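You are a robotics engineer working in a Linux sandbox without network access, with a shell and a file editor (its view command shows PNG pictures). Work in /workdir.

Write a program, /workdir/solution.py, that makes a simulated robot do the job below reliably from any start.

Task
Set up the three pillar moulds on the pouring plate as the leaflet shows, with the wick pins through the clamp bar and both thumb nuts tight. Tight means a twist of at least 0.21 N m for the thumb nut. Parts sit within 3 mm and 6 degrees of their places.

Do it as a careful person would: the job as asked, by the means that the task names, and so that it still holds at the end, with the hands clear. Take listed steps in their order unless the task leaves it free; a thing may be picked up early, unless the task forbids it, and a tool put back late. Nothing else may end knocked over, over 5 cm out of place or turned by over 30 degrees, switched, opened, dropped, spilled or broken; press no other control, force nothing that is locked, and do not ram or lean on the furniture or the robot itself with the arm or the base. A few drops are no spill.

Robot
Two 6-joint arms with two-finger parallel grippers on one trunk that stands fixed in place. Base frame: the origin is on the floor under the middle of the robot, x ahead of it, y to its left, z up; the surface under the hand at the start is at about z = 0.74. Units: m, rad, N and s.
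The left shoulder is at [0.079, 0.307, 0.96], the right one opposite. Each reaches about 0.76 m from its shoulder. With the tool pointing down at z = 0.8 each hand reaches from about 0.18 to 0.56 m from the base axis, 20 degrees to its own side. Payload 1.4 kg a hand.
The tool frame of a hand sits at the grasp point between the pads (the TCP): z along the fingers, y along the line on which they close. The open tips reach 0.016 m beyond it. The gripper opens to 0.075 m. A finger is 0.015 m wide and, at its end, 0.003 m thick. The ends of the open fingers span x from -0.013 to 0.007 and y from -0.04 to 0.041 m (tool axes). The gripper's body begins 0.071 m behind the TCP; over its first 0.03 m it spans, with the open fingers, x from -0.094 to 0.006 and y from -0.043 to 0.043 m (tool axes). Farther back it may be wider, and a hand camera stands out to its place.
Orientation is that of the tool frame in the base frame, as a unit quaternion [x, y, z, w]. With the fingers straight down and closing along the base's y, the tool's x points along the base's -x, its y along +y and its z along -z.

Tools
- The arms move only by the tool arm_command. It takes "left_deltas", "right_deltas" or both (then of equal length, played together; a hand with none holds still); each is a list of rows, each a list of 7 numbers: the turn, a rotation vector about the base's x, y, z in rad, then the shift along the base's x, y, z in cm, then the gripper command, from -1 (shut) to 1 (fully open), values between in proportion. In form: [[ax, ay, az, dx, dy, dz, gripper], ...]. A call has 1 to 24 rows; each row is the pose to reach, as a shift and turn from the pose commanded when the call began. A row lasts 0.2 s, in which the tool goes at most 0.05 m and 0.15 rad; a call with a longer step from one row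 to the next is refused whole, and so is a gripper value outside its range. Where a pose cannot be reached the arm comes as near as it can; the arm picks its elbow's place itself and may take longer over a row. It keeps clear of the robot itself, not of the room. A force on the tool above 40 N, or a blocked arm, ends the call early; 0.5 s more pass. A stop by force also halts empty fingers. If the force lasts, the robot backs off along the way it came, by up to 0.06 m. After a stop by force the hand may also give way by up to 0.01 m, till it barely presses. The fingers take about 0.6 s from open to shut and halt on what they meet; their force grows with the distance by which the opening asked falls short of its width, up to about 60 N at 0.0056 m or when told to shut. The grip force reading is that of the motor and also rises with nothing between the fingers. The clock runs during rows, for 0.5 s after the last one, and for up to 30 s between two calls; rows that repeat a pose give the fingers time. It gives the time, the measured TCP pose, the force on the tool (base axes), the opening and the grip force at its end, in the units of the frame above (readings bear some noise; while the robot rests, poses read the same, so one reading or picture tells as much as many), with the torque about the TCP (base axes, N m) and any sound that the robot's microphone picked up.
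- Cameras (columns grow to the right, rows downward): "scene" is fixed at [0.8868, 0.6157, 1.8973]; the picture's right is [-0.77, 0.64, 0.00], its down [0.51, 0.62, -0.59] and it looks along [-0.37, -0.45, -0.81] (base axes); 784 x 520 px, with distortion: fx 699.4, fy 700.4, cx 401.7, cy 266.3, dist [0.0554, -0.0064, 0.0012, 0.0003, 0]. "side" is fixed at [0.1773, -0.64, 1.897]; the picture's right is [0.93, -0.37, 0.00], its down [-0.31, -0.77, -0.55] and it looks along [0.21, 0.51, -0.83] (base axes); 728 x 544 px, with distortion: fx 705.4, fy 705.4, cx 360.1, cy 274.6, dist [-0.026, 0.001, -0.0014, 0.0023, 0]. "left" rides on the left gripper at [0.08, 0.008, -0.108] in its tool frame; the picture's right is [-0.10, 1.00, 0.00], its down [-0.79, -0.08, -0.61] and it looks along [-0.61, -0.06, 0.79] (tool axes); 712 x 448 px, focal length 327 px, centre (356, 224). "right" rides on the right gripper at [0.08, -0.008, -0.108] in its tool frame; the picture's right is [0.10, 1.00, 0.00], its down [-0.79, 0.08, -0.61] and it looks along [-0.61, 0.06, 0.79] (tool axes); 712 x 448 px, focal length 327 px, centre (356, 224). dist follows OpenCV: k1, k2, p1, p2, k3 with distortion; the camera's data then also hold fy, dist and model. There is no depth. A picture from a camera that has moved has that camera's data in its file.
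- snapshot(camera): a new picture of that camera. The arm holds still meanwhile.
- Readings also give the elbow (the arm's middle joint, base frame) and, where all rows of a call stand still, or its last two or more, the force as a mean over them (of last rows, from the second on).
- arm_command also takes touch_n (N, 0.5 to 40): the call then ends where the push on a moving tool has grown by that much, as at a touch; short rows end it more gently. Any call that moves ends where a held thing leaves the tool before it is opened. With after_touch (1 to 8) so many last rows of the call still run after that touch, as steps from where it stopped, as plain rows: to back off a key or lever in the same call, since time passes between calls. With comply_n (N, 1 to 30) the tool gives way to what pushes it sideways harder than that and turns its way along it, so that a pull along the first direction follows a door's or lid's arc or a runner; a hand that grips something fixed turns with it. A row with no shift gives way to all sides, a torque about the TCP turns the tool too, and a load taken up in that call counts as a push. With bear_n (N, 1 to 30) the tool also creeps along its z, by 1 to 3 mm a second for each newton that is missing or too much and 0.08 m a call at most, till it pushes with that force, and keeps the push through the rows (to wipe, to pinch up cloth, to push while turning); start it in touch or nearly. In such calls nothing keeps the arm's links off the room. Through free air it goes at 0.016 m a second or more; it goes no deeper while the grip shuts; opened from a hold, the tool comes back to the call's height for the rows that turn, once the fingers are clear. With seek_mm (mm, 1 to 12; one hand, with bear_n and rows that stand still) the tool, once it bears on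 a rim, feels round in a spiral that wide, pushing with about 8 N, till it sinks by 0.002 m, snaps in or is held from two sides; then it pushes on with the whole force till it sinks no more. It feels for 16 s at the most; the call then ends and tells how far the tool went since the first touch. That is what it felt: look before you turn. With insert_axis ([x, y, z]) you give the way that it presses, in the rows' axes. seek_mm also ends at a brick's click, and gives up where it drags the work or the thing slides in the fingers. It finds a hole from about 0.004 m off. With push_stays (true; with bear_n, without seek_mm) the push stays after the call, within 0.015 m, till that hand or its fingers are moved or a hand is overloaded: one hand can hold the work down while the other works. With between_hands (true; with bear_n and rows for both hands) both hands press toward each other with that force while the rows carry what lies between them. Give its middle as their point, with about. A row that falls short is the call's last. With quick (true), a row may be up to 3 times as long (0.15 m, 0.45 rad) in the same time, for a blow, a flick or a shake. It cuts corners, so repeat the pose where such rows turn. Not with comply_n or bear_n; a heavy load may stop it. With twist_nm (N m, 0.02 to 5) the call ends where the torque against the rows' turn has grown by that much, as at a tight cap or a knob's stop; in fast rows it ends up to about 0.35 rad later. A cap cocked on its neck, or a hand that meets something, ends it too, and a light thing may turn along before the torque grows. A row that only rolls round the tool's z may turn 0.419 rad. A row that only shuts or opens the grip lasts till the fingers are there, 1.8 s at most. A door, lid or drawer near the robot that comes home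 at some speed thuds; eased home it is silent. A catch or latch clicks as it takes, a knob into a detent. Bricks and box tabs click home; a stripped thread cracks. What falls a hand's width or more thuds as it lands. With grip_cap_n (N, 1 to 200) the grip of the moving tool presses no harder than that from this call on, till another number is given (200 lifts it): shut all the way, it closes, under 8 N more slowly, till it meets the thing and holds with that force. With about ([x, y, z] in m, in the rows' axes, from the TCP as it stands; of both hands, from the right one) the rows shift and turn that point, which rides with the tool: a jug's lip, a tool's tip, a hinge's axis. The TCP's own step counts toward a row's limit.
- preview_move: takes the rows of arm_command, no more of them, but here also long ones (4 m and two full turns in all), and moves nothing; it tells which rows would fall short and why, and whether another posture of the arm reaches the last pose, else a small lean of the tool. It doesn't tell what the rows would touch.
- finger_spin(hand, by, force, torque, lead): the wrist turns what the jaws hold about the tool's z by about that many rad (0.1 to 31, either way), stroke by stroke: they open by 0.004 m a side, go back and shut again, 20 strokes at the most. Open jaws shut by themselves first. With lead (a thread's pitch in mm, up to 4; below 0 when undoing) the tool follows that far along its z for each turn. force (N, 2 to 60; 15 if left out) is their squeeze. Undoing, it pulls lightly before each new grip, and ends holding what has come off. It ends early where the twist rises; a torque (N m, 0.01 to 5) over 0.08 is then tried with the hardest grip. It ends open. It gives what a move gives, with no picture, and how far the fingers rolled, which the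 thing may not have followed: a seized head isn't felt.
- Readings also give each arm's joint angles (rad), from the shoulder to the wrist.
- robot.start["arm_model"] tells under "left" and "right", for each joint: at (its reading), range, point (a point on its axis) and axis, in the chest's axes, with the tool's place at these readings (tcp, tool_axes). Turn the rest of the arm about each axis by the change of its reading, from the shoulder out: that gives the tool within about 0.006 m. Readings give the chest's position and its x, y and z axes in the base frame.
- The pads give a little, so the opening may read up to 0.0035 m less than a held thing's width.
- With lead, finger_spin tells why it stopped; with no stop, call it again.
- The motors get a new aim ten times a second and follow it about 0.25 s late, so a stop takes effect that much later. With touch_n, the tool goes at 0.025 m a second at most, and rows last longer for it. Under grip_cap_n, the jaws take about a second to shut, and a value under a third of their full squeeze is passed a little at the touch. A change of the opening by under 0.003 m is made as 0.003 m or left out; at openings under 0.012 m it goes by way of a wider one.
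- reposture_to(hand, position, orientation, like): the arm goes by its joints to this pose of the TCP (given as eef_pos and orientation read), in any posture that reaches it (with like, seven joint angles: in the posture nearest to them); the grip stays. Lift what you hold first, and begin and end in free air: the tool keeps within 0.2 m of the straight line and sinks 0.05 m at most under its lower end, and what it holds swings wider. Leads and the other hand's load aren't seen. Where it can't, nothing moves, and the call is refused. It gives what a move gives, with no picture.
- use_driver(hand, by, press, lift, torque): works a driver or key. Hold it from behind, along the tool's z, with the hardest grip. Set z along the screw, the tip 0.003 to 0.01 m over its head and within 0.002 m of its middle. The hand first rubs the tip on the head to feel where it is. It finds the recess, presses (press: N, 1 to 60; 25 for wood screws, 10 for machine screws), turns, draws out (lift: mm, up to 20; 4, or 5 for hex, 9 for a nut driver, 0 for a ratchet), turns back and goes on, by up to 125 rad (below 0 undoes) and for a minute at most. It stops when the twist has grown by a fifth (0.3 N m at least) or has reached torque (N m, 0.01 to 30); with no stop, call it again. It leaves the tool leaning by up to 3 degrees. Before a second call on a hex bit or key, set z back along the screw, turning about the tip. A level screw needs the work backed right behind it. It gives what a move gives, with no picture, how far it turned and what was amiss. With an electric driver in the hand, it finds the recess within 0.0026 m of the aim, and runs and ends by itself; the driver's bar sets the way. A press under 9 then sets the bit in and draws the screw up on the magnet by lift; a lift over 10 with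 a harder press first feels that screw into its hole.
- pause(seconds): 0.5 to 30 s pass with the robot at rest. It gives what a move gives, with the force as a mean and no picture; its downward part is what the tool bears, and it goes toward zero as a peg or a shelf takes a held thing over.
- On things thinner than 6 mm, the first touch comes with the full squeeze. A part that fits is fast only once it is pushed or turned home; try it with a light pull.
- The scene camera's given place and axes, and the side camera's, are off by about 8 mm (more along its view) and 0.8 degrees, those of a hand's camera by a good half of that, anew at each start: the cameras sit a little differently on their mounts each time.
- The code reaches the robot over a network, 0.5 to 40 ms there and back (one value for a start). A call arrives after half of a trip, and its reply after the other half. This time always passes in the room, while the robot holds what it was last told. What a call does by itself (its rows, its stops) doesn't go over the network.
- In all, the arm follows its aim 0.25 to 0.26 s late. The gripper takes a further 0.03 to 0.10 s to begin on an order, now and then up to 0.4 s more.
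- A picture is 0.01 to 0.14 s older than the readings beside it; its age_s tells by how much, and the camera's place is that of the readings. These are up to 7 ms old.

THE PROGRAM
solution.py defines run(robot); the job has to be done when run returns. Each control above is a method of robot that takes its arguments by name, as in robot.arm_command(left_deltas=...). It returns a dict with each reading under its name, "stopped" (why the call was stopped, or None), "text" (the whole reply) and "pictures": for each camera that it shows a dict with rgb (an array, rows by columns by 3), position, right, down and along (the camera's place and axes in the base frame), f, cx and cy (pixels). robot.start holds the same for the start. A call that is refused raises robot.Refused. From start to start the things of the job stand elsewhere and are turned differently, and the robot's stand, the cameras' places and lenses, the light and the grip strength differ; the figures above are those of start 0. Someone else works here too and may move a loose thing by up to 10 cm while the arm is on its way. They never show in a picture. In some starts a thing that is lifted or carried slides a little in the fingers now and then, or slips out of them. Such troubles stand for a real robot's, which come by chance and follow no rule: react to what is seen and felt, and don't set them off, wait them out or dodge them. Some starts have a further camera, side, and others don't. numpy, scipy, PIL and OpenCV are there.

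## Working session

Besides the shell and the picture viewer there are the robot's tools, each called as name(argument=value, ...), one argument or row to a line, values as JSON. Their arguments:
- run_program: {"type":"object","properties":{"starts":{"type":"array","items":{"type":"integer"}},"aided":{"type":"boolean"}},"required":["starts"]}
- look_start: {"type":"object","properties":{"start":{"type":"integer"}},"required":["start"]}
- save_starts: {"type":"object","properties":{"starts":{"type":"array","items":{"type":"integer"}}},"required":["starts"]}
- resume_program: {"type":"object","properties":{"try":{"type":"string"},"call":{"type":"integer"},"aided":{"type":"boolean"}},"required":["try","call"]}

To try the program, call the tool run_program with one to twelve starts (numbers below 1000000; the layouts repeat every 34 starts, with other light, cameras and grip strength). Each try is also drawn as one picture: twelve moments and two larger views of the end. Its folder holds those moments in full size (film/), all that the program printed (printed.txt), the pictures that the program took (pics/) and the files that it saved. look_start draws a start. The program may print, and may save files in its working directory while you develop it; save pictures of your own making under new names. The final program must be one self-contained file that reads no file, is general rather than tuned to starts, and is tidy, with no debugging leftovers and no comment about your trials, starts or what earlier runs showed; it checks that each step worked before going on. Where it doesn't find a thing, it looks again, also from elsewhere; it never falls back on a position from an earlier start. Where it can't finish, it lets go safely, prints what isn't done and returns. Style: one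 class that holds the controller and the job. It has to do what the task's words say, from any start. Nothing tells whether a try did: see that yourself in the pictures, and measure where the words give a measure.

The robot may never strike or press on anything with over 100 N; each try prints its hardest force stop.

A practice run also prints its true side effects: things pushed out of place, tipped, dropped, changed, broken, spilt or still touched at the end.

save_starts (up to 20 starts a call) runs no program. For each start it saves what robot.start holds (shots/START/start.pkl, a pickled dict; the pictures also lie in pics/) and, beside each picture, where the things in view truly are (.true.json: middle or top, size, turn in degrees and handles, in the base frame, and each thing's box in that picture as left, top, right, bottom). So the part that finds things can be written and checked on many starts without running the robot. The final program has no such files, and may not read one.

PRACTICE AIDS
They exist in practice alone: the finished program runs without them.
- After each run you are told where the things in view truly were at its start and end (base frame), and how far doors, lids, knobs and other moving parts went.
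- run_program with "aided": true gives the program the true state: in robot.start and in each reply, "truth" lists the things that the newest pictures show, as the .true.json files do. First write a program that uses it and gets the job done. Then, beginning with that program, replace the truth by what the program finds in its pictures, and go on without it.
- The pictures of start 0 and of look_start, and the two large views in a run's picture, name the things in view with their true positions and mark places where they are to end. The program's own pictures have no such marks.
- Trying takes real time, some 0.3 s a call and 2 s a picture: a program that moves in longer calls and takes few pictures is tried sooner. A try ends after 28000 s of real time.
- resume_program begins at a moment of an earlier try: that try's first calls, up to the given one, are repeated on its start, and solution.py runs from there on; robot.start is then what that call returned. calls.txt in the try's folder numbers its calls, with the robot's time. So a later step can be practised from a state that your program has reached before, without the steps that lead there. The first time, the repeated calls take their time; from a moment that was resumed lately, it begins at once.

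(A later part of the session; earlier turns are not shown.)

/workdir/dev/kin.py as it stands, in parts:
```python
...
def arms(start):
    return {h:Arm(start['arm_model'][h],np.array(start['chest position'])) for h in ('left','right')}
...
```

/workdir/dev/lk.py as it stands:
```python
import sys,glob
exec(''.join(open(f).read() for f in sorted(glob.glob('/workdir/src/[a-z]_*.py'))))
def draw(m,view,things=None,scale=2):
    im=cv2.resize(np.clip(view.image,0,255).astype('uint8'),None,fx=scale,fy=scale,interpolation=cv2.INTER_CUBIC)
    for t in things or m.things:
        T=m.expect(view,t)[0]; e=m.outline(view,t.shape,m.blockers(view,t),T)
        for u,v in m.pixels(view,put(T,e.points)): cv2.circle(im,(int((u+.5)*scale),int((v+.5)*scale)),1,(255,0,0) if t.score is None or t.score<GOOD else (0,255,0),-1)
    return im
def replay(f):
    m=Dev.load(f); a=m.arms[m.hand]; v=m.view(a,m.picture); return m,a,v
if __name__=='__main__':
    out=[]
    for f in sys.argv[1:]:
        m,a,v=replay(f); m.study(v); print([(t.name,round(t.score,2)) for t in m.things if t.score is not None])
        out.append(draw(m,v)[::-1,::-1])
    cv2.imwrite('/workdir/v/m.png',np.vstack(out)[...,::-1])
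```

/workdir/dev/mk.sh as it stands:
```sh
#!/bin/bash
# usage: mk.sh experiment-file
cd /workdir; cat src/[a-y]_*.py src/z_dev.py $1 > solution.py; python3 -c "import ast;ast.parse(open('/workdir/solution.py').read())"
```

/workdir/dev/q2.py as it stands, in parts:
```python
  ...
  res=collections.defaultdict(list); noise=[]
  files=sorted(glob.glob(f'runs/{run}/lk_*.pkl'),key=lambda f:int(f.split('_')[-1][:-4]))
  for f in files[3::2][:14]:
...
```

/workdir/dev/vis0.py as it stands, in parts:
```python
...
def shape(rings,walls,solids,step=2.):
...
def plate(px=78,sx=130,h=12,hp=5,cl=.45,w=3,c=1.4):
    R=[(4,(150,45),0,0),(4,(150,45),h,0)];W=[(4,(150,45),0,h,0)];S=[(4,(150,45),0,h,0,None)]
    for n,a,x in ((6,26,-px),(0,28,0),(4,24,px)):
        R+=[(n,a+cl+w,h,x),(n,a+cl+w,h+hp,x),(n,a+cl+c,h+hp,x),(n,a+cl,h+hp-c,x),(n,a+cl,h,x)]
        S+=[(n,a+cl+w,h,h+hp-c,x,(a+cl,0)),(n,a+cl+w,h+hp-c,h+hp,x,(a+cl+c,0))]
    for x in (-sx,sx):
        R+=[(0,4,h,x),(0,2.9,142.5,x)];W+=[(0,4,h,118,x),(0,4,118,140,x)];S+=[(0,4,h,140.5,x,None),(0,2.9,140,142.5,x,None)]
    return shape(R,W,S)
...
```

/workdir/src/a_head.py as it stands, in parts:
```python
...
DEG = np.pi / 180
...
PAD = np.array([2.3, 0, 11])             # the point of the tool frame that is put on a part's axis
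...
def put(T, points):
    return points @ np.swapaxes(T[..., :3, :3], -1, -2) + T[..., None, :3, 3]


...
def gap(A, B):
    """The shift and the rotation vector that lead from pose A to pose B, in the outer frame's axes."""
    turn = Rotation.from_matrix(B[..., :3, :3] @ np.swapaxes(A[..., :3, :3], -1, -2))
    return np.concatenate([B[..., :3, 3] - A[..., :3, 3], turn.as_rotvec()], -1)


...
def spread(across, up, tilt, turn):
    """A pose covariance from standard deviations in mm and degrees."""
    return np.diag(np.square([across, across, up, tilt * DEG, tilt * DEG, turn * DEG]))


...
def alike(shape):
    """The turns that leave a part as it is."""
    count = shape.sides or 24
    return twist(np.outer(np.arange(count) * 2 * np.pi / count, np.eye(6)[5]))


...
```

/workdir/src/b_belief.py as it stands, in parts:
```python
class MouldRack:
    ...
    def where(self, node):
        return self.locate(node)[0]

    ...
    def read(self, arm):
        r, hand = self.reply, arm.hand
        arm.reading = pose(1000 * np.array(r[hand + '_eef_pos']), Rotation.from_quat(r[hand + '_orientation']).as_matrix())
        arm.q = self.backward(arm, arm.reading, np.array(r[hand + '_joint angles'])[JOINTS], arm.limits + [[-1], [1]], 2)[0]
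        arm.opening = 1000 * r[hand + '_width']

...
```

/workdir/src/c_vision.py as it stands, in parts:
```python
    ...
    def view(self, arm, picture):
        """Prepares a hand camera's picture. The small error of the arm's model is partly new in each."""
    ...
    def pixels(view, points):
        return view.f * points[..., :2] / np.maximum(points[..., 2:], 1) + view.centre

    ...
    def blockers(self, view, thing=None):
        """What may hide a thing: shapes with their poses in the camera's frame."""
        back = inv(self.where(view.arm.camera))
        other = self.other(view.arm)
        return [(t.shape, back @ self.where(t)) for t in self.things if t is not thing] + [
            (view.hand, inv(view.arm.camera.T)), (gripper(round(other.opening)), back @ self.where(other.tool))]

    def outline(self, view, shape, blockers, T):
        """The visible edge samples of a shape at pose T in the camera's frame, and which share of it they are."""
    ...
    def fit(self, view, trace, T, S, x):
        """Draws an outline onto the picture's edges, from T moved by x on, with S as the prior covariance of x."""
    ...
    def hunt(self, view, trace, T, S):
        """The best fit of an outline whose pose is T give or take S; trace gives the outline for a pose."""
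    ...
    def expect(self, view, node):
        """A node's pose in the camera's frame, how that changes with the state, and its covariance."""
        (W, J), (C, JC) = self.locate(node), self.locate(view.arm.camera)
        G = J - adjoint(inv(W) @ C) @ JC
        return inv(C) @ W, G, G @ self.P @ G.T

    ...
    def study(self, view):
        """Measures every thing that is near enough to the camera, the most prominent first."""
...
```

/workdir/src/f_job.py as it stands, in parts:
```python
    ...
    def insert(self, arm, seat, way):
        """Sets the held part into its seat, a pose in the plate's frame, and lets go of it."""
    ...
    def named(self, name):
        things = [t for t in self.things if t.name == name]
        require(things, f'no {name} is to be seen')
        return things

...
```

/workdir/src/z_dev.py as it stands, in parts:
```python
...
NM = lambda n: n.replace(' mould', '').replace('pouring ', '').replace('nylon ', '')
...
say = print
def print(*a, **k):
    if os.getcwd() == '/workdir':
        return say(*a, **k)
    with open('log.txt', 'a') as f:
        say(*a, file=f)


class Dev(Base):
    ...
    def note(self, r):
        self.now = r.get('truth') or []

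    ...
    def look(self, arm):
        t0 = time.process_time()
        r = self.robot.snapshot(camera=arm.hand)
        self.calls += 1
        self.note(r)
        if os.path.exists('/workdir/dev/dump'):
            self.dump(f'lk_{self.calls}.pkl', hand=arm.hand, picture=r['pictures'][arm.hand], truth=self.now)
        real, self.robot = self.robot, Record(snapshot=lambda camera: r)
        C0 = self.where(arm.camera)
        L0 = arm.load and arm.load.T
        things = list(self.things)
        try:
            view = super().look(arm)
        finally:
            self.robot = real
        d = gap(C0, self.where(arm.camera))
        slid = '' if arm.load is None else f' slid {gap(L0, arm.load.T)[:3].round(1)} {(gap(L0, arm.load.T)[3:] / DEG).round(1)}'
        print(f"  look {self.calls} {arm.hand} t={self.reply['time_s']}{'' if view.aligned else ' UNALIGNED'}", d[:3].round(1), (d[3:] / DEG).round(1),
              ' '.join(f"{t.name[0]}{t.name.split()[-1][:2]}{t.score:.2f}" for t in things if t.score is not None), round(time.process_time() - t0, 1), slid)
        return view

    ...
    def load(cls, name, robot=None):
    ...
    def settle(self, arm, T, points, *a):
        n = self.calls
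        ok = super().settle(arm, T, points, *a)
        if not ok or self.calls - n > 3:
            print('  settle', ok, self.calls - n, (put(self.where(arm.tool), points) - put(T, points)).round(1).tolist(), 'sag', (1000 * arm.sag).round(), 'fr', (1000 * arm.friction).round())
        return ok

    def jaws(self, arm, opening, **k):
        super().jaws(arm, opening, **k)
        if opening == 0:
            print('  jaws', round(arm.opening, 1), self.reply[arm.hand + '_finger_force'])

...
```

View /workdir/v/m.png

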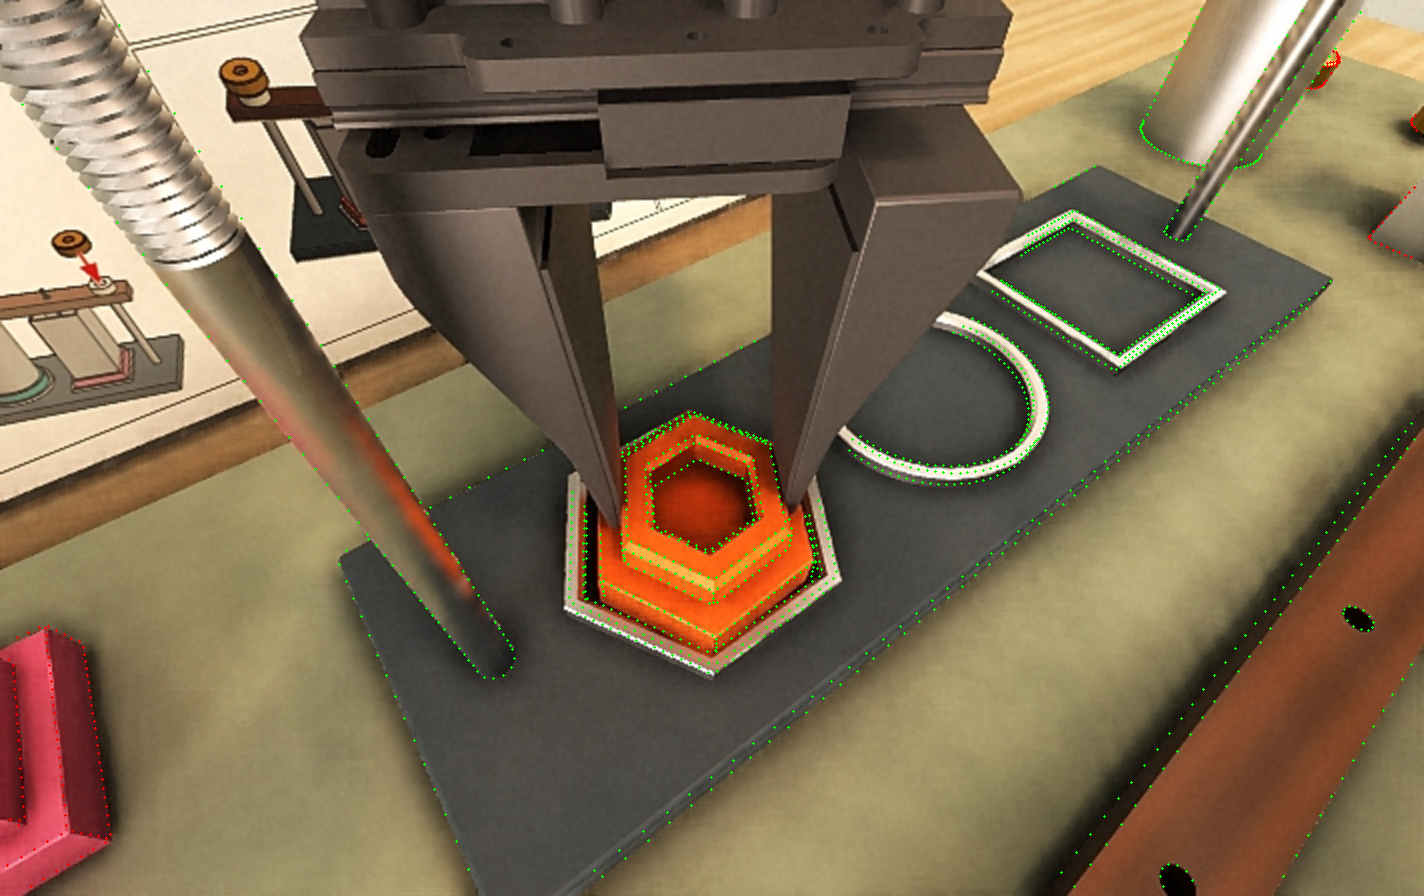

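```bash
cd /workdir; cat > dev/free.py <<'EOF'
"""free fits of things vs filter: usage free.py name files"""
import sys; sys.path.insert(0,'/workdir/dev')
from lk import *
name=sys.argv[1]
for f in sys.argv[2:]:
    m,a,v=replay(f); m.study(v)
    for t in m.things:
        if name in t.name and t.score is not None:
            T,G,S=m.expect(v,t); tr=partial(m.outline,v,t.shape,m.blockers(v,t))
            f0=m.fit(v,tr,T,S,np.zeros(6)); f1=max((m.hunt(v,tr,T,spread(2,2,1,1)) for _ in range(3)),key=lambda f:f.score)
            say(f.split('/')[-1],t.name,'S',np.sqrt(np.diag(S))[:3].round(2),(np.sqrt(np.diag(S))[3:]/DEG).round(2),f'{f0.score:.2f} -> {f1.score:.2f}',f1.x[:3].round(1),(f1.x[3:]/DEG).round(1),'size',round(f1.size))
    say('      offsets',(a.offset.T/DEG).round(1),'cam',gap(np.eye(4),a.camera.T)[:3].round(1),'base',gap(a.foot,a.base.T)[:3].round(1),(gap(a.foot,a.base.T)[3:]/DEG).round(1))
EOF
cd runs/033_start12; cd /workdir; python3 dev/free.py plate runs/033_start12/lk_{5,7,9,11,13,17,24,26,28,30,36,38,43,48,50}.pkl
```

```text
lk_5.pkl plate S [0.24 0.25 0.27] [0.13 0.12 0.11] 0.69 -> 0.69 [ 0.  0. -0.] [-0.  -0.2 -0.1] size 859
      offsets [ 0.1  0.5  0.6  3.6  1.4 -0.2] cam [  81.2    6.4 -110.9] base [ 1.2 -0.7 -0.3] [ 0.  -0.3 -0.1]
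lk_7.pkl plate S [0.29 0.33 0.4 ] [0.13 0.12 0.12] 0.71 -> 0.71 [-0.3 -0.5  0.5] [-0.3  0.3  0.3] size 557
      offsets [ 0.   0.4  0.9  3.6  1.3 -0.7] cam [  81.3    6.3 -110.8] base [ 1.1 -0.7 -0.6] [-0.  -0.4 -0. ]
  FORGET round tube [338. 160. 751.] 0.3059447000083288
lk_9.pkl plate S [0.21 0.2  0.25] [0.09 0.1  0.09] 0.67 -> 0.67 [-0.2 -0.   0.2] [-0.1  0.1  0.1] size 1027
      offsets [-0.2  0.6  0.8  3.7  1.4 -0.5] cam [  81.5    6.4 -110.7] base [ 0.6 -1.  -1.1] [-0.1 -0.5  0.1]
lk_11.pkl plate S [0.2  0.19 0.27] [0.12 0.1  0.08] 0.67 -> 0.67 [ 0.3  0.  -0.1] [0.9 0.2 0.1] size 809
      offsets [-0.1  0.8  0.6  3.8  1.2 -0.6] cam [  81.7    6.3 -110.6] base [ 0.  -0.2 -1.3] [ 0.  -0.6  0. ]
lk_13.pkl plate S [0.2  0.22 0.34] [0.1  0.11 0.09] 0.67 -> 0.67 [-0.2  0.1  0.4] [ 0.3 -0.4 -0.2] size 481
      offsets [-0.1  0.9  0.4  4.   1.  -0.6] cam [  81.8    6.1 -110.6] base [ 0.1  0.  -2.1] [ 0.1 -0.7  0. ]
  FORGET wick pin [426. -39. 751.] 0.2413559729228429
lk_17.pkl plate S [0.31 0.24 0.31] [0.12 0.1  0.1 ] 0.67 -> 0.68 [-0.8  0.4 -0.8] [-0.  -0.1 -0.1] size 704
      offsets [ 0.   0.3  0.5  3.2 -0.1 -0.7] cam [  80.5   -7.4 -107.4] base [-1.3  0.   1. ] [0.  0.1 0. ]
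lk_24.pkl plate S [0.22 0.18 0.26] [0.09 0.09 0.08] 0.67 -> 0.67 [-0.2 -0.1  0.5] [ 0.   0.  -0.1] size 992
      offsets [-0.1  0.8  0.4  4.   1.2 -0.6] cam [  81.9    6.2 -110.6] base [ 1.1 -1.3 -2.1] [ 0.  -0.7  0. ]
lk_26.pkl plate S [0.27 0.3  0.37] [0.11 0.1  0.08] 0.68 -> 0.67 [-0.5 -0.7  0.8] [-0.5  0.1 -0.1] size 542
      offsets [-0.1  0.5  0.6  4.2  1.3 -0.7] cam [  82.1    6.2 -110.5] base [ 1.2 -2.2 -2.9] [-0.  -0.5  0.1]
lk_28.pkl plate S [0.17 0.23 0.23] [0.08 0.07 0.08] 0.63 -> 0.65 [-0.6 -0.7  0.5] [-0.8  0.4  0. ] size 489
      offsets [-0.1  0.4  0.4  4.5  1.3 -0.6] cam [  82.2    6.1 -110.4] base [ 1.4 -2.2 -3.5] [ 0.1 -0.4  0.1]
lk_30.pkl plate S [0.15 0.25 0.25] [0.08 0.07 0.07] 0.62 -> 0.64 [-0.1  1.7 -1.4] [0.3 0.3 0.5] size 293
      offsets [-0.1  0.5  0.5  4.3  1.2 -0.6] cam [  82.2    6.  -110.5] base [ 2.1 -2.3 -3. ] [ 0.  -0.6  0. ]
lk_36.pkl plate S [0.12 0.12 0.13] [0.07 0.05 0.05] 0.66 -> 0.66 [-0.1 -0.  -0.1] [-0.  -0.1 -0.1] size 920
      offsets [-0.   0.4  0.5  4.4  1.4 -0.4] cam [  81.8    6.6 -110.7] base [ 1.9 -2.7 -3.6] [ 0.  -0.6  0. ]
lk_38.pkl plate S [0.11 0.11 0.12] [0.07 0.05 0.04] 0.65 -> 0.65 [-0.  0.  0.] [ 0.  -0.1  0. ] size 901
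      offsets [-0.   0.4  0.5  4.4  1.4 -0.3] cam [  81.7    6.7 -110.7] base [ 1.8 -2.8 -3.7] [ 0.  -0.6  0. ]
lk_43.pkl plate S [0.13 0.13 0.13] [0.07 0.05 0.06] 0.65 -> 0.65 [ 0.  -0.  -0.3] [-0.1 -0.1 -0. ] size 838
      offsets [-0.   0.3  0.5  4.3  1.5 -0.3] cam [  81.6    6.8 -110.8] base [ 1.9 -3.  -3.8] [-0.  -0.6  0. ]
lk_48.pkl plate S [0.18 0.17 0.2 ] [0.08 0.07 0.07] 0.66 -> 0.66 [-0.2  0.1  0.8] [0.1 0.1 0. ] size 872
      offsets [-0.   0.3  0.6  4.3  1.5 -0.2] cam [  81.5    6.9 -110.8] base [ 1.8 -3.  -3.8] [-0.  -0.6  0. ]
lk_50.pkl plate S [0.17 0.17 0.21] [0.08 0.06 0.06] 0.65 -> 0.65 [-0.4 -0.   0.9] [-0.   0.2  0. ] size 983
      offsets [-0.   0.3  0.6  4.3  1.5 -0.2] cam [  81.5    6.9 -110.8] base [ 1.9 -3.  -3.8] [-0.  -0.6  0. ]
```

```bash
cd /workdir; cat > dev/ins.py <<'EOF'
import sys,re,glob
pat,run=sys.argv[1],sys.argv[2]
for f in sorted(glob.glob(f'runs/{run}_start*/log.txt'),key=lambda s:int(s.split('start')[1].split('/')[0])):
    k=f.split('start')[1].split('/')[0]
    for blk in open(f).read().split('STEP ')[1:]:
        L=blk.split('\n')
        if not re.search(pat,L[0].split(' at ')[0]): continue
        out=[]
        for l in L:
            l=re.sub(r'\s+',' ',l).strip().replace('[ ','[').replace(' ]',']')
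            if l.startswith('grasp'): out.append(l.split()[-2][0].upper()+l.split()[-1])
            elif l.startswith('jaws'): out.append('j'+l.split()[1])
            elif l.startswith('off'):
                v=re.findall(r'\[([^\[\]]*)\]',l); p=[float(x) for x in v[0].split()]; r=[float(x) for x in v[1].split()]
                s=f"({(p[0]**2+p[1]**2)**.5:.1f} z{p[2]:.1f} t{(r[0]**2+r[1]**2)**.5:.1f}"+(f" F{v[2].split(',')[-1].strip()}" if v[2] else '')+')'
                if not out or out[-1]!=s: out.append(s)
            elif l.startswith('cmp'): out.append('| T'+l.split('tilt')[1].replace(' rel ',''))
            elif l.startswith('TROUBLE'): out.append('!!'+l.split("'")[1][-22:])
        print(k,L[0].split()[1][:3],' '.join(out))
EOF
python3 dev/ins.py seal 033
```

```text
0 hex L50 j32.7 (2.5 z-1.7 t0.7 F5.6) (1.4 z0.3 t0.3 F5.6) | T 0[-78. 0.6 22.] (0.4 z0.7 t0.4)
0 rou L20 j41.4 (2.1 z-2.1 t0.4 F6.4) (1.6 z0.1 t0.6 F6.4) | T 0[1. -0. 22.] (0.4 z0.5 t0.1)
0 squ L30 j34.7 (2.5 z-1.4 t0.7 F6.8) (1.2 z0.1 t0.6 F6.8) | T 0[78. 0.5 22.] (0.3 z-0.1 t0.4)
3 hex L0 j33.6 (0.2 z-2.6 t0.1 F6.0) (0.6 z-1.0 t0.1 F6.0) | T 0[-78. -0.8 22.] (0.4 z0.1 t0.2)
3 rou L0 j41.3 (1.1 z-1.4 t0.6 F7.3) (0.9 z-0.8 t0.6 F7.3) | T 0[1. -1. 22.] (0.4 z-0.3 t0.2)
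3 squ L0 j35.0 (1.1 z-0.1 t0.4 F5.6) (0.4 z0.4 t0.3 F5.6) | T 0[79.1 -0. 22.] (0.1 z0.4 t0.3)
5 hex L0 j34.0 (0.2 z-1.6 t0.4 F3.2) (1.4 z-0.4 t0.6 F3.2) | T 1[-79. 0.6 22.] (0.5 z0.3 t0.4)
5 rou L0 j42.0 (1.0 z-1.8 t0.2 F7.1) (0.2 z-0.8 t0.7 F7.1) | T 0[-1. -0. 22.] (0.4 z-1.2 t1.2)
5 squ L20 j35.2 (1.9 z-1.6 t0.4 F5.7) (1.3 z-0.9 t0.1 F5.7) | T 0[78. -0.2 22.] (0.6 z-0.3 t0.4)
6 hex L50 j33.4 (3.3 z-3.0 t1.0 F3.9) (1.3 z-0.3 t0.8 F3.9) | T 0[-78. 1.6 22.] (0.1 z0.7 t0.3)
6 rou L10 j42.0 (5.7 z-2.0 t1.4 F6.4) (0.9 z-0.6 t0.1 F6.4) | T 0[1. 0. 22.] (0.3 z-0.2 t0.3)
6 squ L20 j35.0 (1.7 z-2.3 t0.4 F8.7) (0.6 z-0.6 t0.2 F8.7) | T 0[78. -1.2 22.] (0.0 z0.2 t0.1)
9 hex L0 j35.5 (1.1 z-2.9 t0.3 F5.3) (0.8 z-0.5 t0.3 F5.3) | T 0[-78.1 -0.4 22.] (0.4 z-0.2 t0.3)
9 rou L0 !!al is not where it was L0 j41.6 (3.3 z-0.9 t0.4 F7.3) (1.3 z-0.9 t0.2 F7.3) | T 0[-0. -1. 22.] (0.7 z0.2 t0.1)
9 squ L10 j34.9 (1.5 z-0.2 t0.1 F8.4) (0.7 z0.7 t0.2 F8.4) | T 0[78. -0.3 22.] (0.5 z1.0 t0.3)
12 hex L0 j35.6 (0.6 z-3.4 t0.1 F3.2) (1.2 z-2.5 t0.4 F3.2) | T 2[-80. 2. 23.] !!e left arm was stopped L0 !!al is not where it was !!gon seal is to be seen !!gon seal is to be seen !!gon seal is to be seen !!gon seal is to be seen
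14 hex L50 j33.7 (1.3 z-1.5 t0.5 F6.9) (0.1 z0.3 t0.4 F6.9) | T 0[-77. 0.2 22.] (0.4 z0.5 t0.4)
14 rou L20 j42.2 (1.1 z-2.1 t0.4 F6.6) (0.9 z-0.7 t0.2 F6.6) | T 0[-0. 1. 22.] (0.6 z-0.0 t0.0)
14 squ L40 j34.7 (1.6 z-1.7 t0.2 F7.6) (1.1 z0.3 t0.1 F7.6) | T 0[79. -1.3 22.] (0.3 z0.2 t0.0)
16 hex L0 j33.9 (0.8 z-1.6 t0.2 F5.5) (0.7 z-0.5 t0.1 F5.5) | T 0[-79.1 0. 22.] (0.4 z0.4 t0.4)
16 rou L0 j42.0 (0.4 z-1.2 t0.4 F5.9) (0.3 z-1.0 t0.3 F5.9) | T 0[-1. 0. 22.] (0.5 z-1.4 t0.9)
16 squ L30 j34.7 (2.1 z-1.2 t0.4 F7.1) (1.3 z0.0 t0.1 F7.1) | T 0[77. -1.7 22.] (0.6 z-0.0 t0.2)
23 hex L50 j35.4 (2.4 z-2.3 t0.3 F6.6) (1.7 z0.2 t1.1 F6.6) | T 0[-77.1 0.3 22.] (0.3 z0.5 t0.2)
23 rou L0 j41.8 (3.5 z-0.7 t0.2 F5.7) (0.7 z-0.8 t0.1 F5.7) | T 0[0. -1. 22.] (0.5 z0.0 t0.1)
23 squ L30 j34.7 (1.9 z-1.4 t0.5 F5.0) (1.1 z0.4 t0.3 F5.0) | T 0[79.1 -0.9 22.] (0.4 z0.3 t0.3)
27 hex L0 j33.8 (0.6 z-2.7 t0.1 F4.7) (0.3 z-1.0 t0.2 F4.7) | T 0[-78. 1.7 22.] (0.1 z-0.0 t0.2)
27 rou L0 j42.4 (1.3 z-2.6 t0.4 F6.0) (1.6 z-1.5 t0.4 F6.0) | T 0[0. 0. 22.] (1.3 z-1.4 t0.6)
27 squ L10 j34.8 (2.3 z-0.9 t0.4 F6.3) (1.1 z0.0 t0.4 F6.3) | T 0[77. -0.4 22.] (0.7 z0.4 t0.0)
28 hex L0 j34.0 (0.4 z-2.8 t0.2 F7.3) (1.9 z-1.3 t0.1 F7.3) | T 0[-78. 0.7 22.] (0.4 z0.3 t0.4)
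28 rou L10 j41.8 (4.5 z-1.9 t0.9 F10.0) (0.9 z0.2 t0.6 F10.0) | T 0[0. 0. 22.] (0.6 z0.3 t0.1)
28 squ L20 j35.0 (1.2 z0.2 t0.2 F5.9) (1.2 z2.6 t3.9 F5.9) (3.2 z-0.6 t0.9 F6.7) (0.3 z1.6 t2.2 F6.7) | T 5[78. 2.5 24.] (0.3 z0.2 t0.9)
33 hex L0 j33.9 (0.9 z-1.8 t0.6 F3.7) (0.5 z-0.8 t0.5 F3.7) | T 0[-78. 0.1 22.] (0.8 z0.6 t0.4)
33 rou L0 j41.2 (2.8 z-0.9 t0.3 F6.3) (1.3 z0.2 t0.4 F6.3) | T 1[0. 0. 22.] (0.5 z0.2 t0.6)
33 squ L10 j35.3 (1.9 z-2.0 t0.5 F6.2) (1.6 z-0.8 t0.4 F6.2) | T 0[78. -0.2 22.] (1.0 z0.5 t0.1)
```

```bash
cd /workdir; sed -n '/^STEP 4 /,/^STEP 5/p' runs/033_start28/log.txt | cut -c1-230; cat > dev/crop.py <<'EOF'
"""crop.py name files... : crops around a thing, raw and overlaid"""
import sys; sys.path.insert(0,'/workdir/dev')
from lk import *
name=sys.argv[1]; cols=[]
for f in sys.argv[2:]:
    m,a,v=replay(f); ts=[t for t in m.things if name in t.name]
    t=min(ts,key=lambda t:np.linalg.norm(m.where(t)[:3,3]-m.where(a.tool)[:3,3]))
    m.study(v); T=m.expect(v,t)[0]; c=m.pixels(v,put(T,t.shape.middle))[0]; r=int(min(220,1.35*t.shape.radius*v.f/T[2,3]+14)); k=200/r
    M=np.array([[-k,0,200+k*c[0]],[0,-k,200+k*c[1]]]); raw=cv2.warpAffine(np.clip(v.image,0,255).astype('uint8'),M,(400,400),flags=cv2.INTER_CUBIC); im=raw.copy()
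    for u in m.things+[t]*(t not in m.things):
        U=m.expect(v,u)[0]; e=m.outline(v,u.shape,m.blockers(v,u),U)
        for p in m.pixels(v,put(U,e.points))@M[:,:2].T+M[:,2]: cv2.circle(im,tuple(int(round(x)) for x in p),1,(0,255,0) if u is t else (0,120,255),-1)
    cv2.putText(raw,f.split('start')[1][:-4],(5,18),0,.6,(255,255,0),2); cols.append(np.vstack([raw,im]))
cv2.imwrite('/workdir/v/m.png',np.hstack(cols)[...,::-1])
EOF
ls runs/033_start28/lk_1[01]* runs/033_start28/lk_[89]?.pkl
```

```text
STEP 4 square seal at the square pocket
 grasp square seal 1.4 left 20
  look 80 left t=151.9 [-0.1 -0.5  1.4] [-0.3  0.2  0.1] ppl0.87 hse0.97 wpi0.99 sse0.99 0.3 
  look 82 left t=153.8 [-0.5 -0.7  0.2] [0.3 0.1 0.1] ppl0.67 hse1.03 wpi1.04 sse1.00 0.2 
  settle True 4 [[-0.3, -1.0, 0.2]] sag [-2.  2. -0.  1. -1. -2.] fr [1. 6. 5. 4. 4. 2.]
  jaws 35.0 8.9
  look 90 left t=165.9 [2.9 2.  0.2] [-0.1 -0.2  0.1] ppl0.90 hse1.03 rse1.06 sse1.00 rtu1.01 tnu0.91 0.3  slid [1.1 0.  0.1] [-0.   0.5  0.1]
  look 92 left t=167.6 [ 0.4  0.2 -0.3] [-0.  0. -0.] ppl0.90 hse1.08 rse1.09 sse0.99 rtu1.01 tnu0.88 0.3  slid [ 0. -0.  0.] [ 0.  0. -0.]
  settle True 4 [[-0.3, 0.7, 0.5], [-0.3, 0.6, 0.6]] sag [ 1. -4. -4.  1.  2.  1.] fr [2. 6. 6. 6. 4. 2.]
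    off [-1.1 -0.4  0.2] [ 0.2  0.1 -0.3] [[-1.2, 1.0, 5.9]]
  look 99 left t=177.2 [ 0.5 -0.5  1.2] [-0.1 -0.2  0.1] ppl0.82 hse1.05 rse1.10 sse0.99 rtu1.01 tnu0.85 0.3  slid [-0.9  0.1 -0. ] [-0.1 -3.7 -0. ]
    off [ 1.1 -0.5  2.6] [ 0.3 -3.9 -0.3] [[-1.2, 1.0, 5.9]]
  look 101 left t=178.5 [ 0.9 -0.1 -1.3] [ 0.   0.1 -0.2] ppl0.88 hse1.08 rse1.08 sse1.06 rtu0.62 tnu0.49 0.3  slid [-0.2 -0.   0.1] [-0.  -0.1  0.1]
    off [-3.2 -0.2 -0.6] [-0.4  0.8 -0.5] [[-1.4, 0.9, 6.7]]
  look 106 left t=186.8 [ 0.1 -0.1  1. ] [ 0.1  0.  -0. ] ppl0.89 hse1.06 rse1.10 sse1.02 rtu0.70 tnu0.41 0.3  slid [-1.1  0.1  0.1] [-0.3 -3.2  0.4]
    off [-0.1 -0.3  1.6] [ 0.  -2.2 -0.2] [[-1.4, 0.9, 6.7]]
    off [-0.1 -0.3  1.6] [ 0.  -2.2 -0.2] [[-1.4, 0.9, 6.7]]
  look 110 left t=191.0 [-0.6  0.6 -1. ] [ 0.   0.2 -0.1] ppl0.92 hse1.04 rse1.07 sse0.74 rtu1.10 stu1.13 0.3 
   cmp square seal [507.2   3.9 773.7] [-3.8  1.9 -1.3] -1.2 -92.0 tilt 5 rel [78.   2.5 24. ]
    off [-0.3 -0.   0.2] [ 0.4  0.8 -1.6] []
CHECKPOINT stage 5 call 110 t=191.0 cpu=39 clock=23:41:25
STEP 5 wick pin at the hexagon pocket
runs/033_start28/lk_101.pkl
runs/033_start28/lk_106.pkl
runs/033_start28/lk_11.pkl
runs/033_start28/lk_110.pkl
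runs/033_start28/lk_112.pkl
runs/033_start28/lk_114.pkl
runs/033_start28/lk_80.pkl
runs/033_start28/lk_82.pkl
runs/033_start28/lk_90.pkl
runs/033_start28/lk_92.pkl
runs/033_start28/lk_99.pkl
```

```bash
cd /workdir; python3 dev/crop.py "square seal" runs/033_start28/lk_{92,99,106,110}.pkl
```

```text
Traceback (most recent call last):
  File "/workdir/dev/crop.py", line 10, in <module>
    for u in m.things+[t]*(t not in m.things):
                           ^^^^^^^^^^^^^^^^^
ValueError: The truth value of an array with more than one element is ambiguous. Use a.any() or a.all()
```

View /workdir/v/m.png

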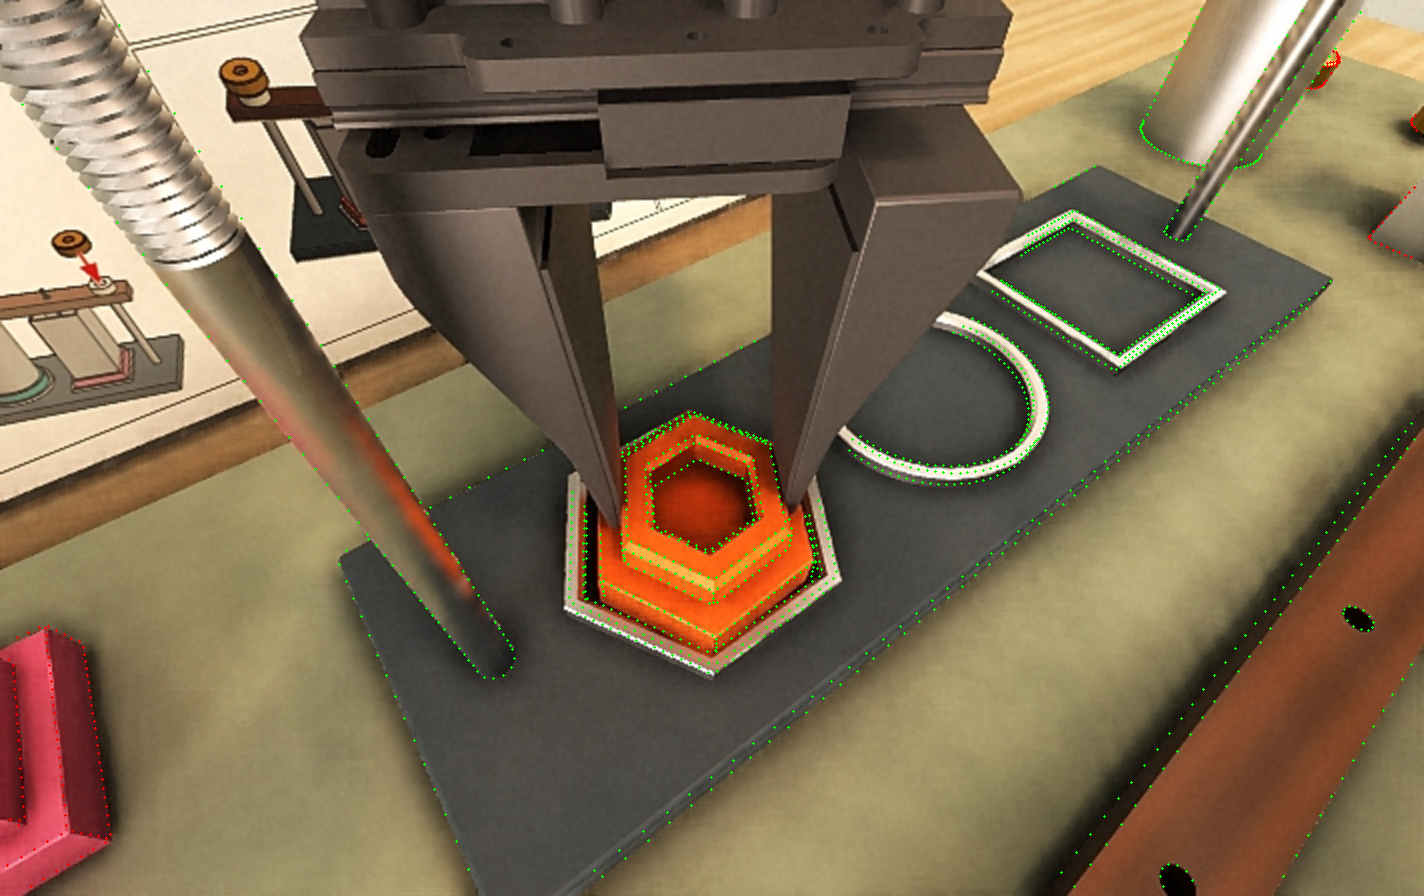

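```bash
cd /workdir; sed -i 's/(t not in m.things)/all(t is not u for u in m.things)/' dev/crop.py; python3 dev/crop.py "square seal" runs/033_start28/lk_{92,99,106,110}.pkl
```

```text
(no output)
```

View /workdir/v/m.png

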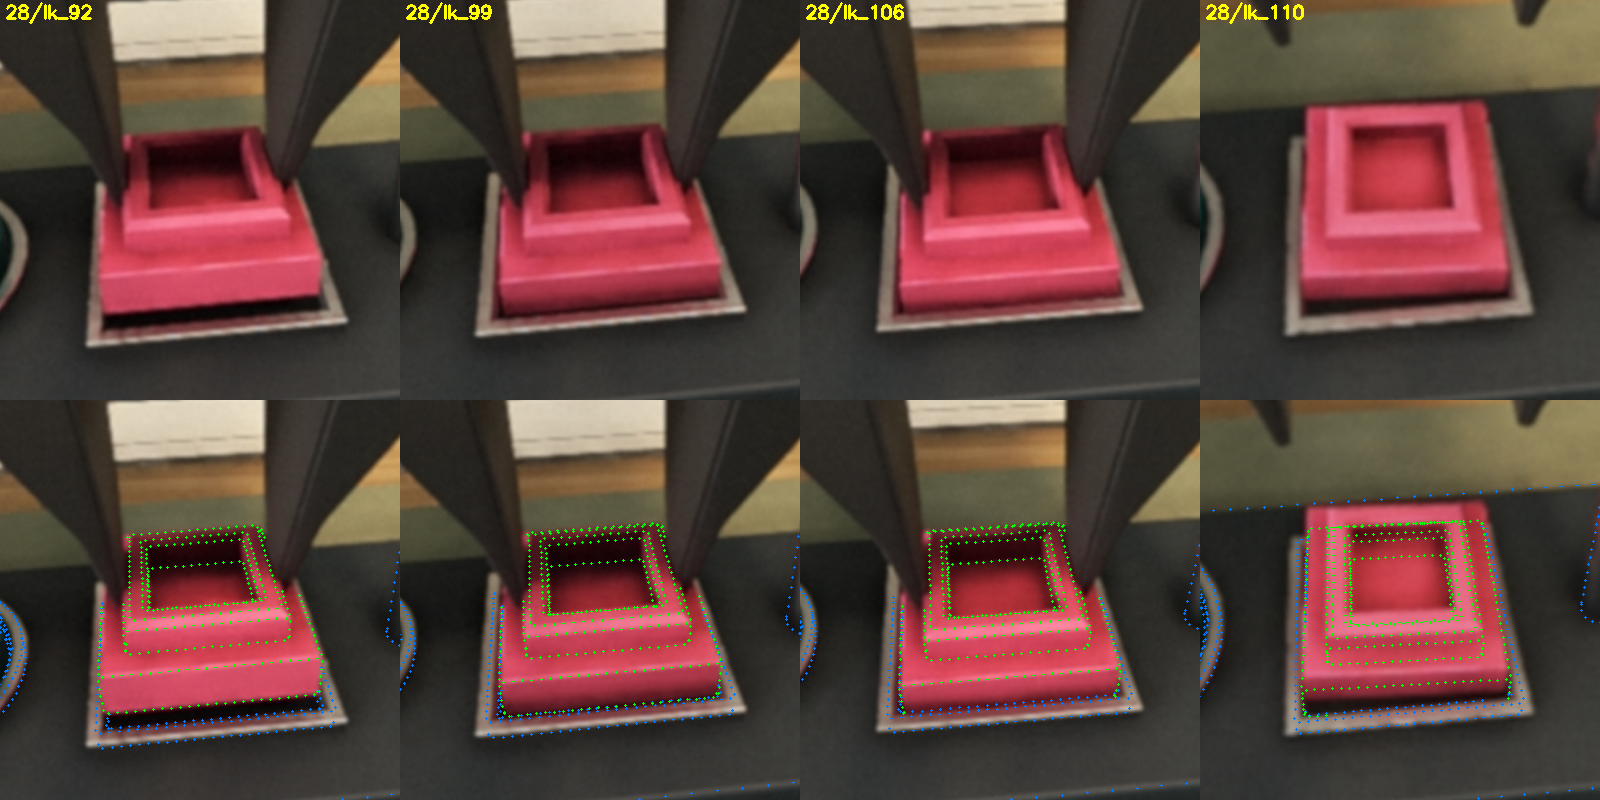

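```bash
cd /workdir; cat > dev/held.py <<'EOF'
"""held.py pattern run : error of the held part relative to the plate, before/after each look near the plate"""
import sys; sys.path.insert(0,'/workdir/dev')
from lk import *
print=lambda *a,**k:None
pat,run=sys.argv[1:3]
def err(m,a,t):
    W=m.where(t); c=put(W,t.shape.middle)[0]; pc=put(m.where(m.plate),m.plate.shape.middle)[0]
    pl=[x for x in m.truth if NM(x['name'])=='plate']; xs=[x for x in m.truth if NM(x['name'])==t.name]
    if not pl or not xs: return None
    d=min((c-pc-1000*(np.array(x['centre'])-pl[0]['centre']) for x in xs),key=np.linalg.norm)
    u=m.where(a.camera)[:3,3]-c; u[2]=0; u/=np.linalg.norm(u)
    return np.array([d@u,np.cross(u,d)[2],d[2]])
for d in sorted(glob.glob(f'runs/{run}_start*'),key=lambda s:int(s.split('start')[1])):
    out={}
    for f in sorted(glob.glob(d+'/lk_*.pkl'),key=lambda s:int(s.split('lk_')[1][:-4])):
        n=int(f.split('lk_')[1][:-4])
        if len(sys.argv)>3 and not int(sys.argv[3])<n<int(sys.argv[4]): continue
        m=Dev.load(f); a=m.arms[m.hand]; t=a.load
        if t is None or pat not in t.name: continue
        e0=err(m,a,t); L=t.T.copy(); m.study(m.view(a,m.picture)); e1=err(m,a,t)
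        if e1 is not None: out.setdefault(t.name,[]).append(f"{n}:{e1.round(1)}".replace(' ',',').replace(',,',',').replace('[,','['))
    for k,v in out.items(): say(d.split('start')[1],k[:3],' '.join(v),flush=True)
EOF
python3 dev/held.py seal 033 30 135
```

```text
0 hex 41:[0.,5.2,0.,] 43:[0.6,4.3,0.,] 49:[0.7,4.5,0.2]
0 rou 62:[-0.6,0.,-0.2] 64:[-0.2,-0.1,-0.6] 69:[1.4,-0.3,0.3]
0 squ 82:[1.9,-0.8,0.8] 84:[1.6,-0.8,1.,] 89:[1.6,0.5,0.6]
3 hex 41:[-0.7,-0.9,0.1] 43:[-0.7,-1.2,-0.5] 48:[-0.4,-1.,-0.8]
3 rou 61:[-0.1,-0.1,0.3] 63:[-0.2,-0.1,-0.2] 68:[-0.3,-0.5,-0.6]
3 squ 82:[0.5,-0.2,0.3] 84:[0.2,-0.7,0.5] 91:[0.2,-1.1,0.6]
5 hex 51:[0.1,4.7,-0.2] 53:[0.4,4.3,0.1] 57:[-0.2,5.2,-1.2]
5 rou 72:[-0.,,0.2,-0.3] 74:[-0.3,-0.4,0.5] 84:[-1.2,0.,-0.6]
5 squ 98:[0.4,0.6,0.4] 100:[0.4,1.,0.5] 105:[0.2,0.2,-0.4]
6 hex 41:[-0.9,0.,,0.4] 43:[-0.7,-0.3,0.2] 56:[1.6,-0.4,-0.4]
6 rou 76:[0.5,0.6,0.3] 78:[-0.5,-0.2,0.3] 88:[-0.1,0.2,-0.5]
6 squ 101:[-0.7,-0.4,1.4] 103:[-1.2,-0.1,0.5] 111:[-1.6,0.6,-0.1]
9 hex 43:[-0.5,-0.5,0.2] 45:[-0.4,-0.6,-0.3] 49:[-1.2,-0.1,-0.3]
9 rou 74:[-0.6,0.3,-0.5] 76:[-0.7,-0.,,0.1] 85:[-1.4,-0.8,-0.7]
9 squ 102:[0.1,0.2,1.2] 104:[0.5,0.6,1.5] 111:[0.2,-0.5,0.8]
12 hex 36:[0.4,3.3,-0.9] 38:[0.2,4.,-0.3] 43:[-0.1,3.9,-3.3]
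14 hex 52:[-0.,-3.1,0.1] 54:[0.,-2.8,0.6] 64:[0.1,-1.1,0.6]
14 rou 79:[-0.4,-0.5,0.1] 81:[-0.8,0.1,0.2] 91:[-0.4,0.4,-0.6]
14 squ 106:[0.8,-0.6,0.1] 108:[0.4,-0.3,0.3] 114:[-0.5,-0.8,0.3]
16 hex 100:[-0.4,0.6,1.,] 102:[-0.1,-0.3,0.1] 107:[-1.,,0.4,-0.4]
16 rou 123:[-1.1,-0.8,0.1] 125:[-1.2,-0.,-0.4] 131:[-1.,,0.1,-0.9]
23 hex 75:[0.,0.3,0.6] 77:[0.4,0.,0.6] 82:[-1.6,-0.6,0.5]
23 rou 96:[0.,-0.8,0.7] 98:[-0.5,-1.9,0.6] 104:[-0.8,-0.5,-0.7]
23 squ 117:[0.3,-0.1,0.5] 119:[0.4,-1.1,0.7] 123:[0.,-1.3,0.4]
27 hex 46:[0.7,0.2,-0.5] 48:[0.1,1.1,-0.2] 54:[-0.2,1.,-0.9]
27 rou 69:[-1.2,0.6,-0.8] 71:[-1.3,-0.7,-0.4] 83:[-1.9,-0.5,-1.4]
27 squ 98:[-0.9,0.3,0.8] 100:[-0.7,0.7,0.4] 104:[-0.8,-0.1,0.3]
28 hex 34:[-1.3,2.8,1.5] 36:[-0.2,3.9,0.8] 44:[0.1,4.7,-2.4]
28 rou 64:[-0.8,1.4,-0.6] 66:[0.,0.5,1.4] 74:[-0.6,1.4,0.3]
28 squ 90:[0.1,0.4,1.1] 92:[0.1,0.2,1.5] 99:[0.,0.7,0.9] 101:[0.9,0.3,0.5] 106:[-0.2,0.3,0.7]
33 hex 42:[-0.4,2.9,0.9] 44:[-0.9,3.1,0.9] 53:[-0.2,1.9,-0.9]
33 rou 67:[0.,-1.,,0.6] 69:[0.4,-0.9,1.2] 78:[1.,-0.2,0.3]
33 squ 91:[0.8,-0.5,0.7] 93:[0.9,-0.6,0.7] 97:[0.5,-1.4,-0.6]
```

```bash
cd /workdir; cat > dev/x4.py <<'EOF'


def run(robot):
    m = Dev.load('/workdir/runs/033_start12/lk_30.pkl', robot)
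    arm = m.arms['left']
    m.look(arm)
    thing = m.named('hexagon seal')[0]
    plan = m.plan(thing, m.where(thing), m.where(thing), 20)
    turn = min(alike(thing.shape), key=lambda t: np.abs(gap(m.where(thing) @ t @ plan.link, m.where(arm.tool))[3:]).sum())
    T = m.where(thing) @ turn @ plan.link
    m.settle(arm, T, PAD[None], .7)
    n = 0
    def show(tag):
        nonlocal n
        r = robot.snapshot(camera='left'); m.note(r); n += 1
        cv2.imwrite(f'sq_{n}.png', r['pictures']['left']['rgb'][::-1, ::-1, ::-1])
        say(n, tag, round(arm.opening, 1), m.reply['left_finger_force'], [(x['centre'], x['size'], x.get('yaw')) for x in m.now if x['name'] == 'hexagon seal'])
    show('open')
    for tag, op, k in (('w-1', 39.2, dict(grip_cap_n=200)), ('w-2', 38.2, {}), ('w-3', 37.2, {}), ('cap2', 0, dict(grip_cap_n=2)), ('cap4', 0, dict(grip_cap_n=4)), ('cap6', 0, dict(grip_cap_n=6)), ('cap10', 0, dict(grip_cap_n=10))):
        m.jaws(arm, op, **k); a = arm.opening; m.jaws(arm, op); show(f'{tag} {a:.1f}')
        m.jaws(arm, 48)
    show('open')
EOF
dev/mk.sh dev/x4.py
```

```text
(no output)
```

resume_program(
  try="033_start12",
  call=30,
  aided=true,
)

```text
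start 12: the program crashed; ended at 83 s after 4 calls; force stops 0; side effects: mr seal hexagon is still touched; picture: runs/034_start12/film.png
truly, at the start (base frame, m): pouring plate middle [0.41, 0.125, 0.822], turned -91.0 degrees; hexagon seal middle [0.355, 0.356, 0.761], turned -91.0 degrees; wick pin middle [0.456, 0.444, 0.805], turned -91.0 degrees; hexagon mould tube middle [0.246, -0.102, 0.793], turned -91.0 degrees; round seal middle [0.255, 0.357, 0.761], turned -91.0 degrees; wick pin middle [0.356, 0.446, 0.805], turned -91.0 degrees; round mould tube middle [0.446, -0.106, 0.793], turned -91.0 degrees; square seal middle [0.455, 0.354, 0.761], turned -91.0 degrees; wick pin middle [0.256, 0.447, 0.805], turned -91.0 degrees; square mould tube middle [0.346, -0.104, 0.793], turned -91.0 degrees; clamp bar middle [0.307, 0.099, 0.757], turned 91.0 degrees; nylon collar middle [0.245, -0.192, 0.755], turned -91.0 degrees; nylon collar middle [0.31, -0.194, 0.755], turned -91.0 degrees; thumb nut middle [0.38, -0.195, 0.758], turned -91.0 degrees; thumb nut middle [0.45, -0.196, 0.758], turned -91.0 degrees; lavender pane middle [0.503, 0.62, 0.807], turned -90.0 degrees
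truly, at the end (base frame, m): pouring plate middle [0.41, 0.125, 0.822], turned -91.0 degrees; hexagon seal middle [0.355, 0.356, 0.761], turned -91.0 degrees; wick pin middle [0.456, 0.444, 0.805], turned -91.0 degrees; hexagon mould tube middle [0.246, -0.102, 0.793], turned -91.0 degrees; round seal middle [0.255, 0.357, 0.761], turned -91.0 degrees; wick pin middle [0.356, 0.446, 0.805], turned -91.0 degrees; round mould tube middle [0.446, -0.106, 0.793], turned -91.0 degrees; square seal middle [0.455, 0.354, 0.761], turned -91.0 degrees; wick pin middle [0.256, 0.447, 0.805], turned -91.0 degrees; square mould tube middle [0.346, -0.104, 0.793], turned -91.0 degrees; clamp bar middle [0.307, 0.099, 0.757], turned 91.0 degrees; nylon collar middle [0.245, -0.192, 0.755], turned -91.0 degrees; nylon collar middle [0.31, -0.194, 0.755], turned -91.0 degrees; thumb nut middle [0.38, -0.195, 0.758], turned -91.0 degrees; thumb nut middle [0.45, -0.196, 0.758], turned -91.0 degrees; pillar mould work board middle [0.35, 0.126, 0.745], turned -91.0 degrees
1 open 48.0 0.0 [([0.355, 0.356, 0.761], [0.06, 0.052, 0.02], -91.0)]
Traceback (most recent call last):
  File "solution.py", line 1541, in run
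    m.jaws(arm, op, **k); a = arm.opening; m.jaws(arm, op); show(f'{tag} {a:.1f}')
    ~~~~~~^^^^^^^^^^^^^^
  File "solution.py", line 1467, in jaws
    super().jaws(arm, opening, **k)
    ~~~~~~~~~~~~^^^^^^^^^^^^^^^^^^^
  File "solution.py", line 883, in jaws
    self.play(arm, [arm.aim] * 2, **options)
    ~~~~~~~~~^^^^^^^^^^^^^^^^^^^^^^^^^^^^^^^
  File "solution.py", line 835, in play
    return all(self.command(arm, chunk, **options) for chunk in np.array_split(np.array(rows), (len(rows) + 23) // 24))
  File "solution.py", line 835, in <genexpr>
    return all(self.command(arm, chunk, **options) for chunk in np.array_split(np.array(rows), (len(rows) + 23) // 24))
               ~~~~~~~~~~~~^^^^^^^^^^^^^^^^^^^^^^^
  File "solution.py", line 1374, in command
    return super().command(arm, aims, **k)
           ~~~~~~~~~~~~~~~^^^^^^^^^^^^^^^^
  File "solution.py", line 824, in command
    require(not stop or 'torque grew' in stop, f'the {arm.hand} arm was stopped')
    ~~~~~~~^^^^^^^^^^^^^^^^^^^^^^^^^^^^^^^^^^^^^^^^^^^^^^^^^^^^^^^^^^^^^^^^^^^^^^
  File "solution.py", line 48, in require
    raise RuntimeError(trouble)
RuntimeError: the left arm was stopped
```

```bash
cd /workdir; cat runs/034_start12/log.txt | cut -c1-300; python3 - <<'EOF'
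import cv2
im=cv2.imread('/workdir/runs/034_start12/sq_1.png'); cv2.imwrite('/workdir/v/m.png',cv2.resize(im[130:380,200:520],None,fx=3,fy=3,interpolation=cv2.INTER_CUBIC))
EOF
```

```text
  look 31 left t=80.5 [0.4 0.2 0.7] [-0.4 -0.  -0.4] ppl0.92 hse1.07 wpi1.06 wpi1.05 sse1.08 wpi1.09 0.3 
   ! 33 83.0 stopped in row 2 (left hand): the held thing left the tool; the commanded pose is now the measured one {} [337. 358. 778.] 39.2
```

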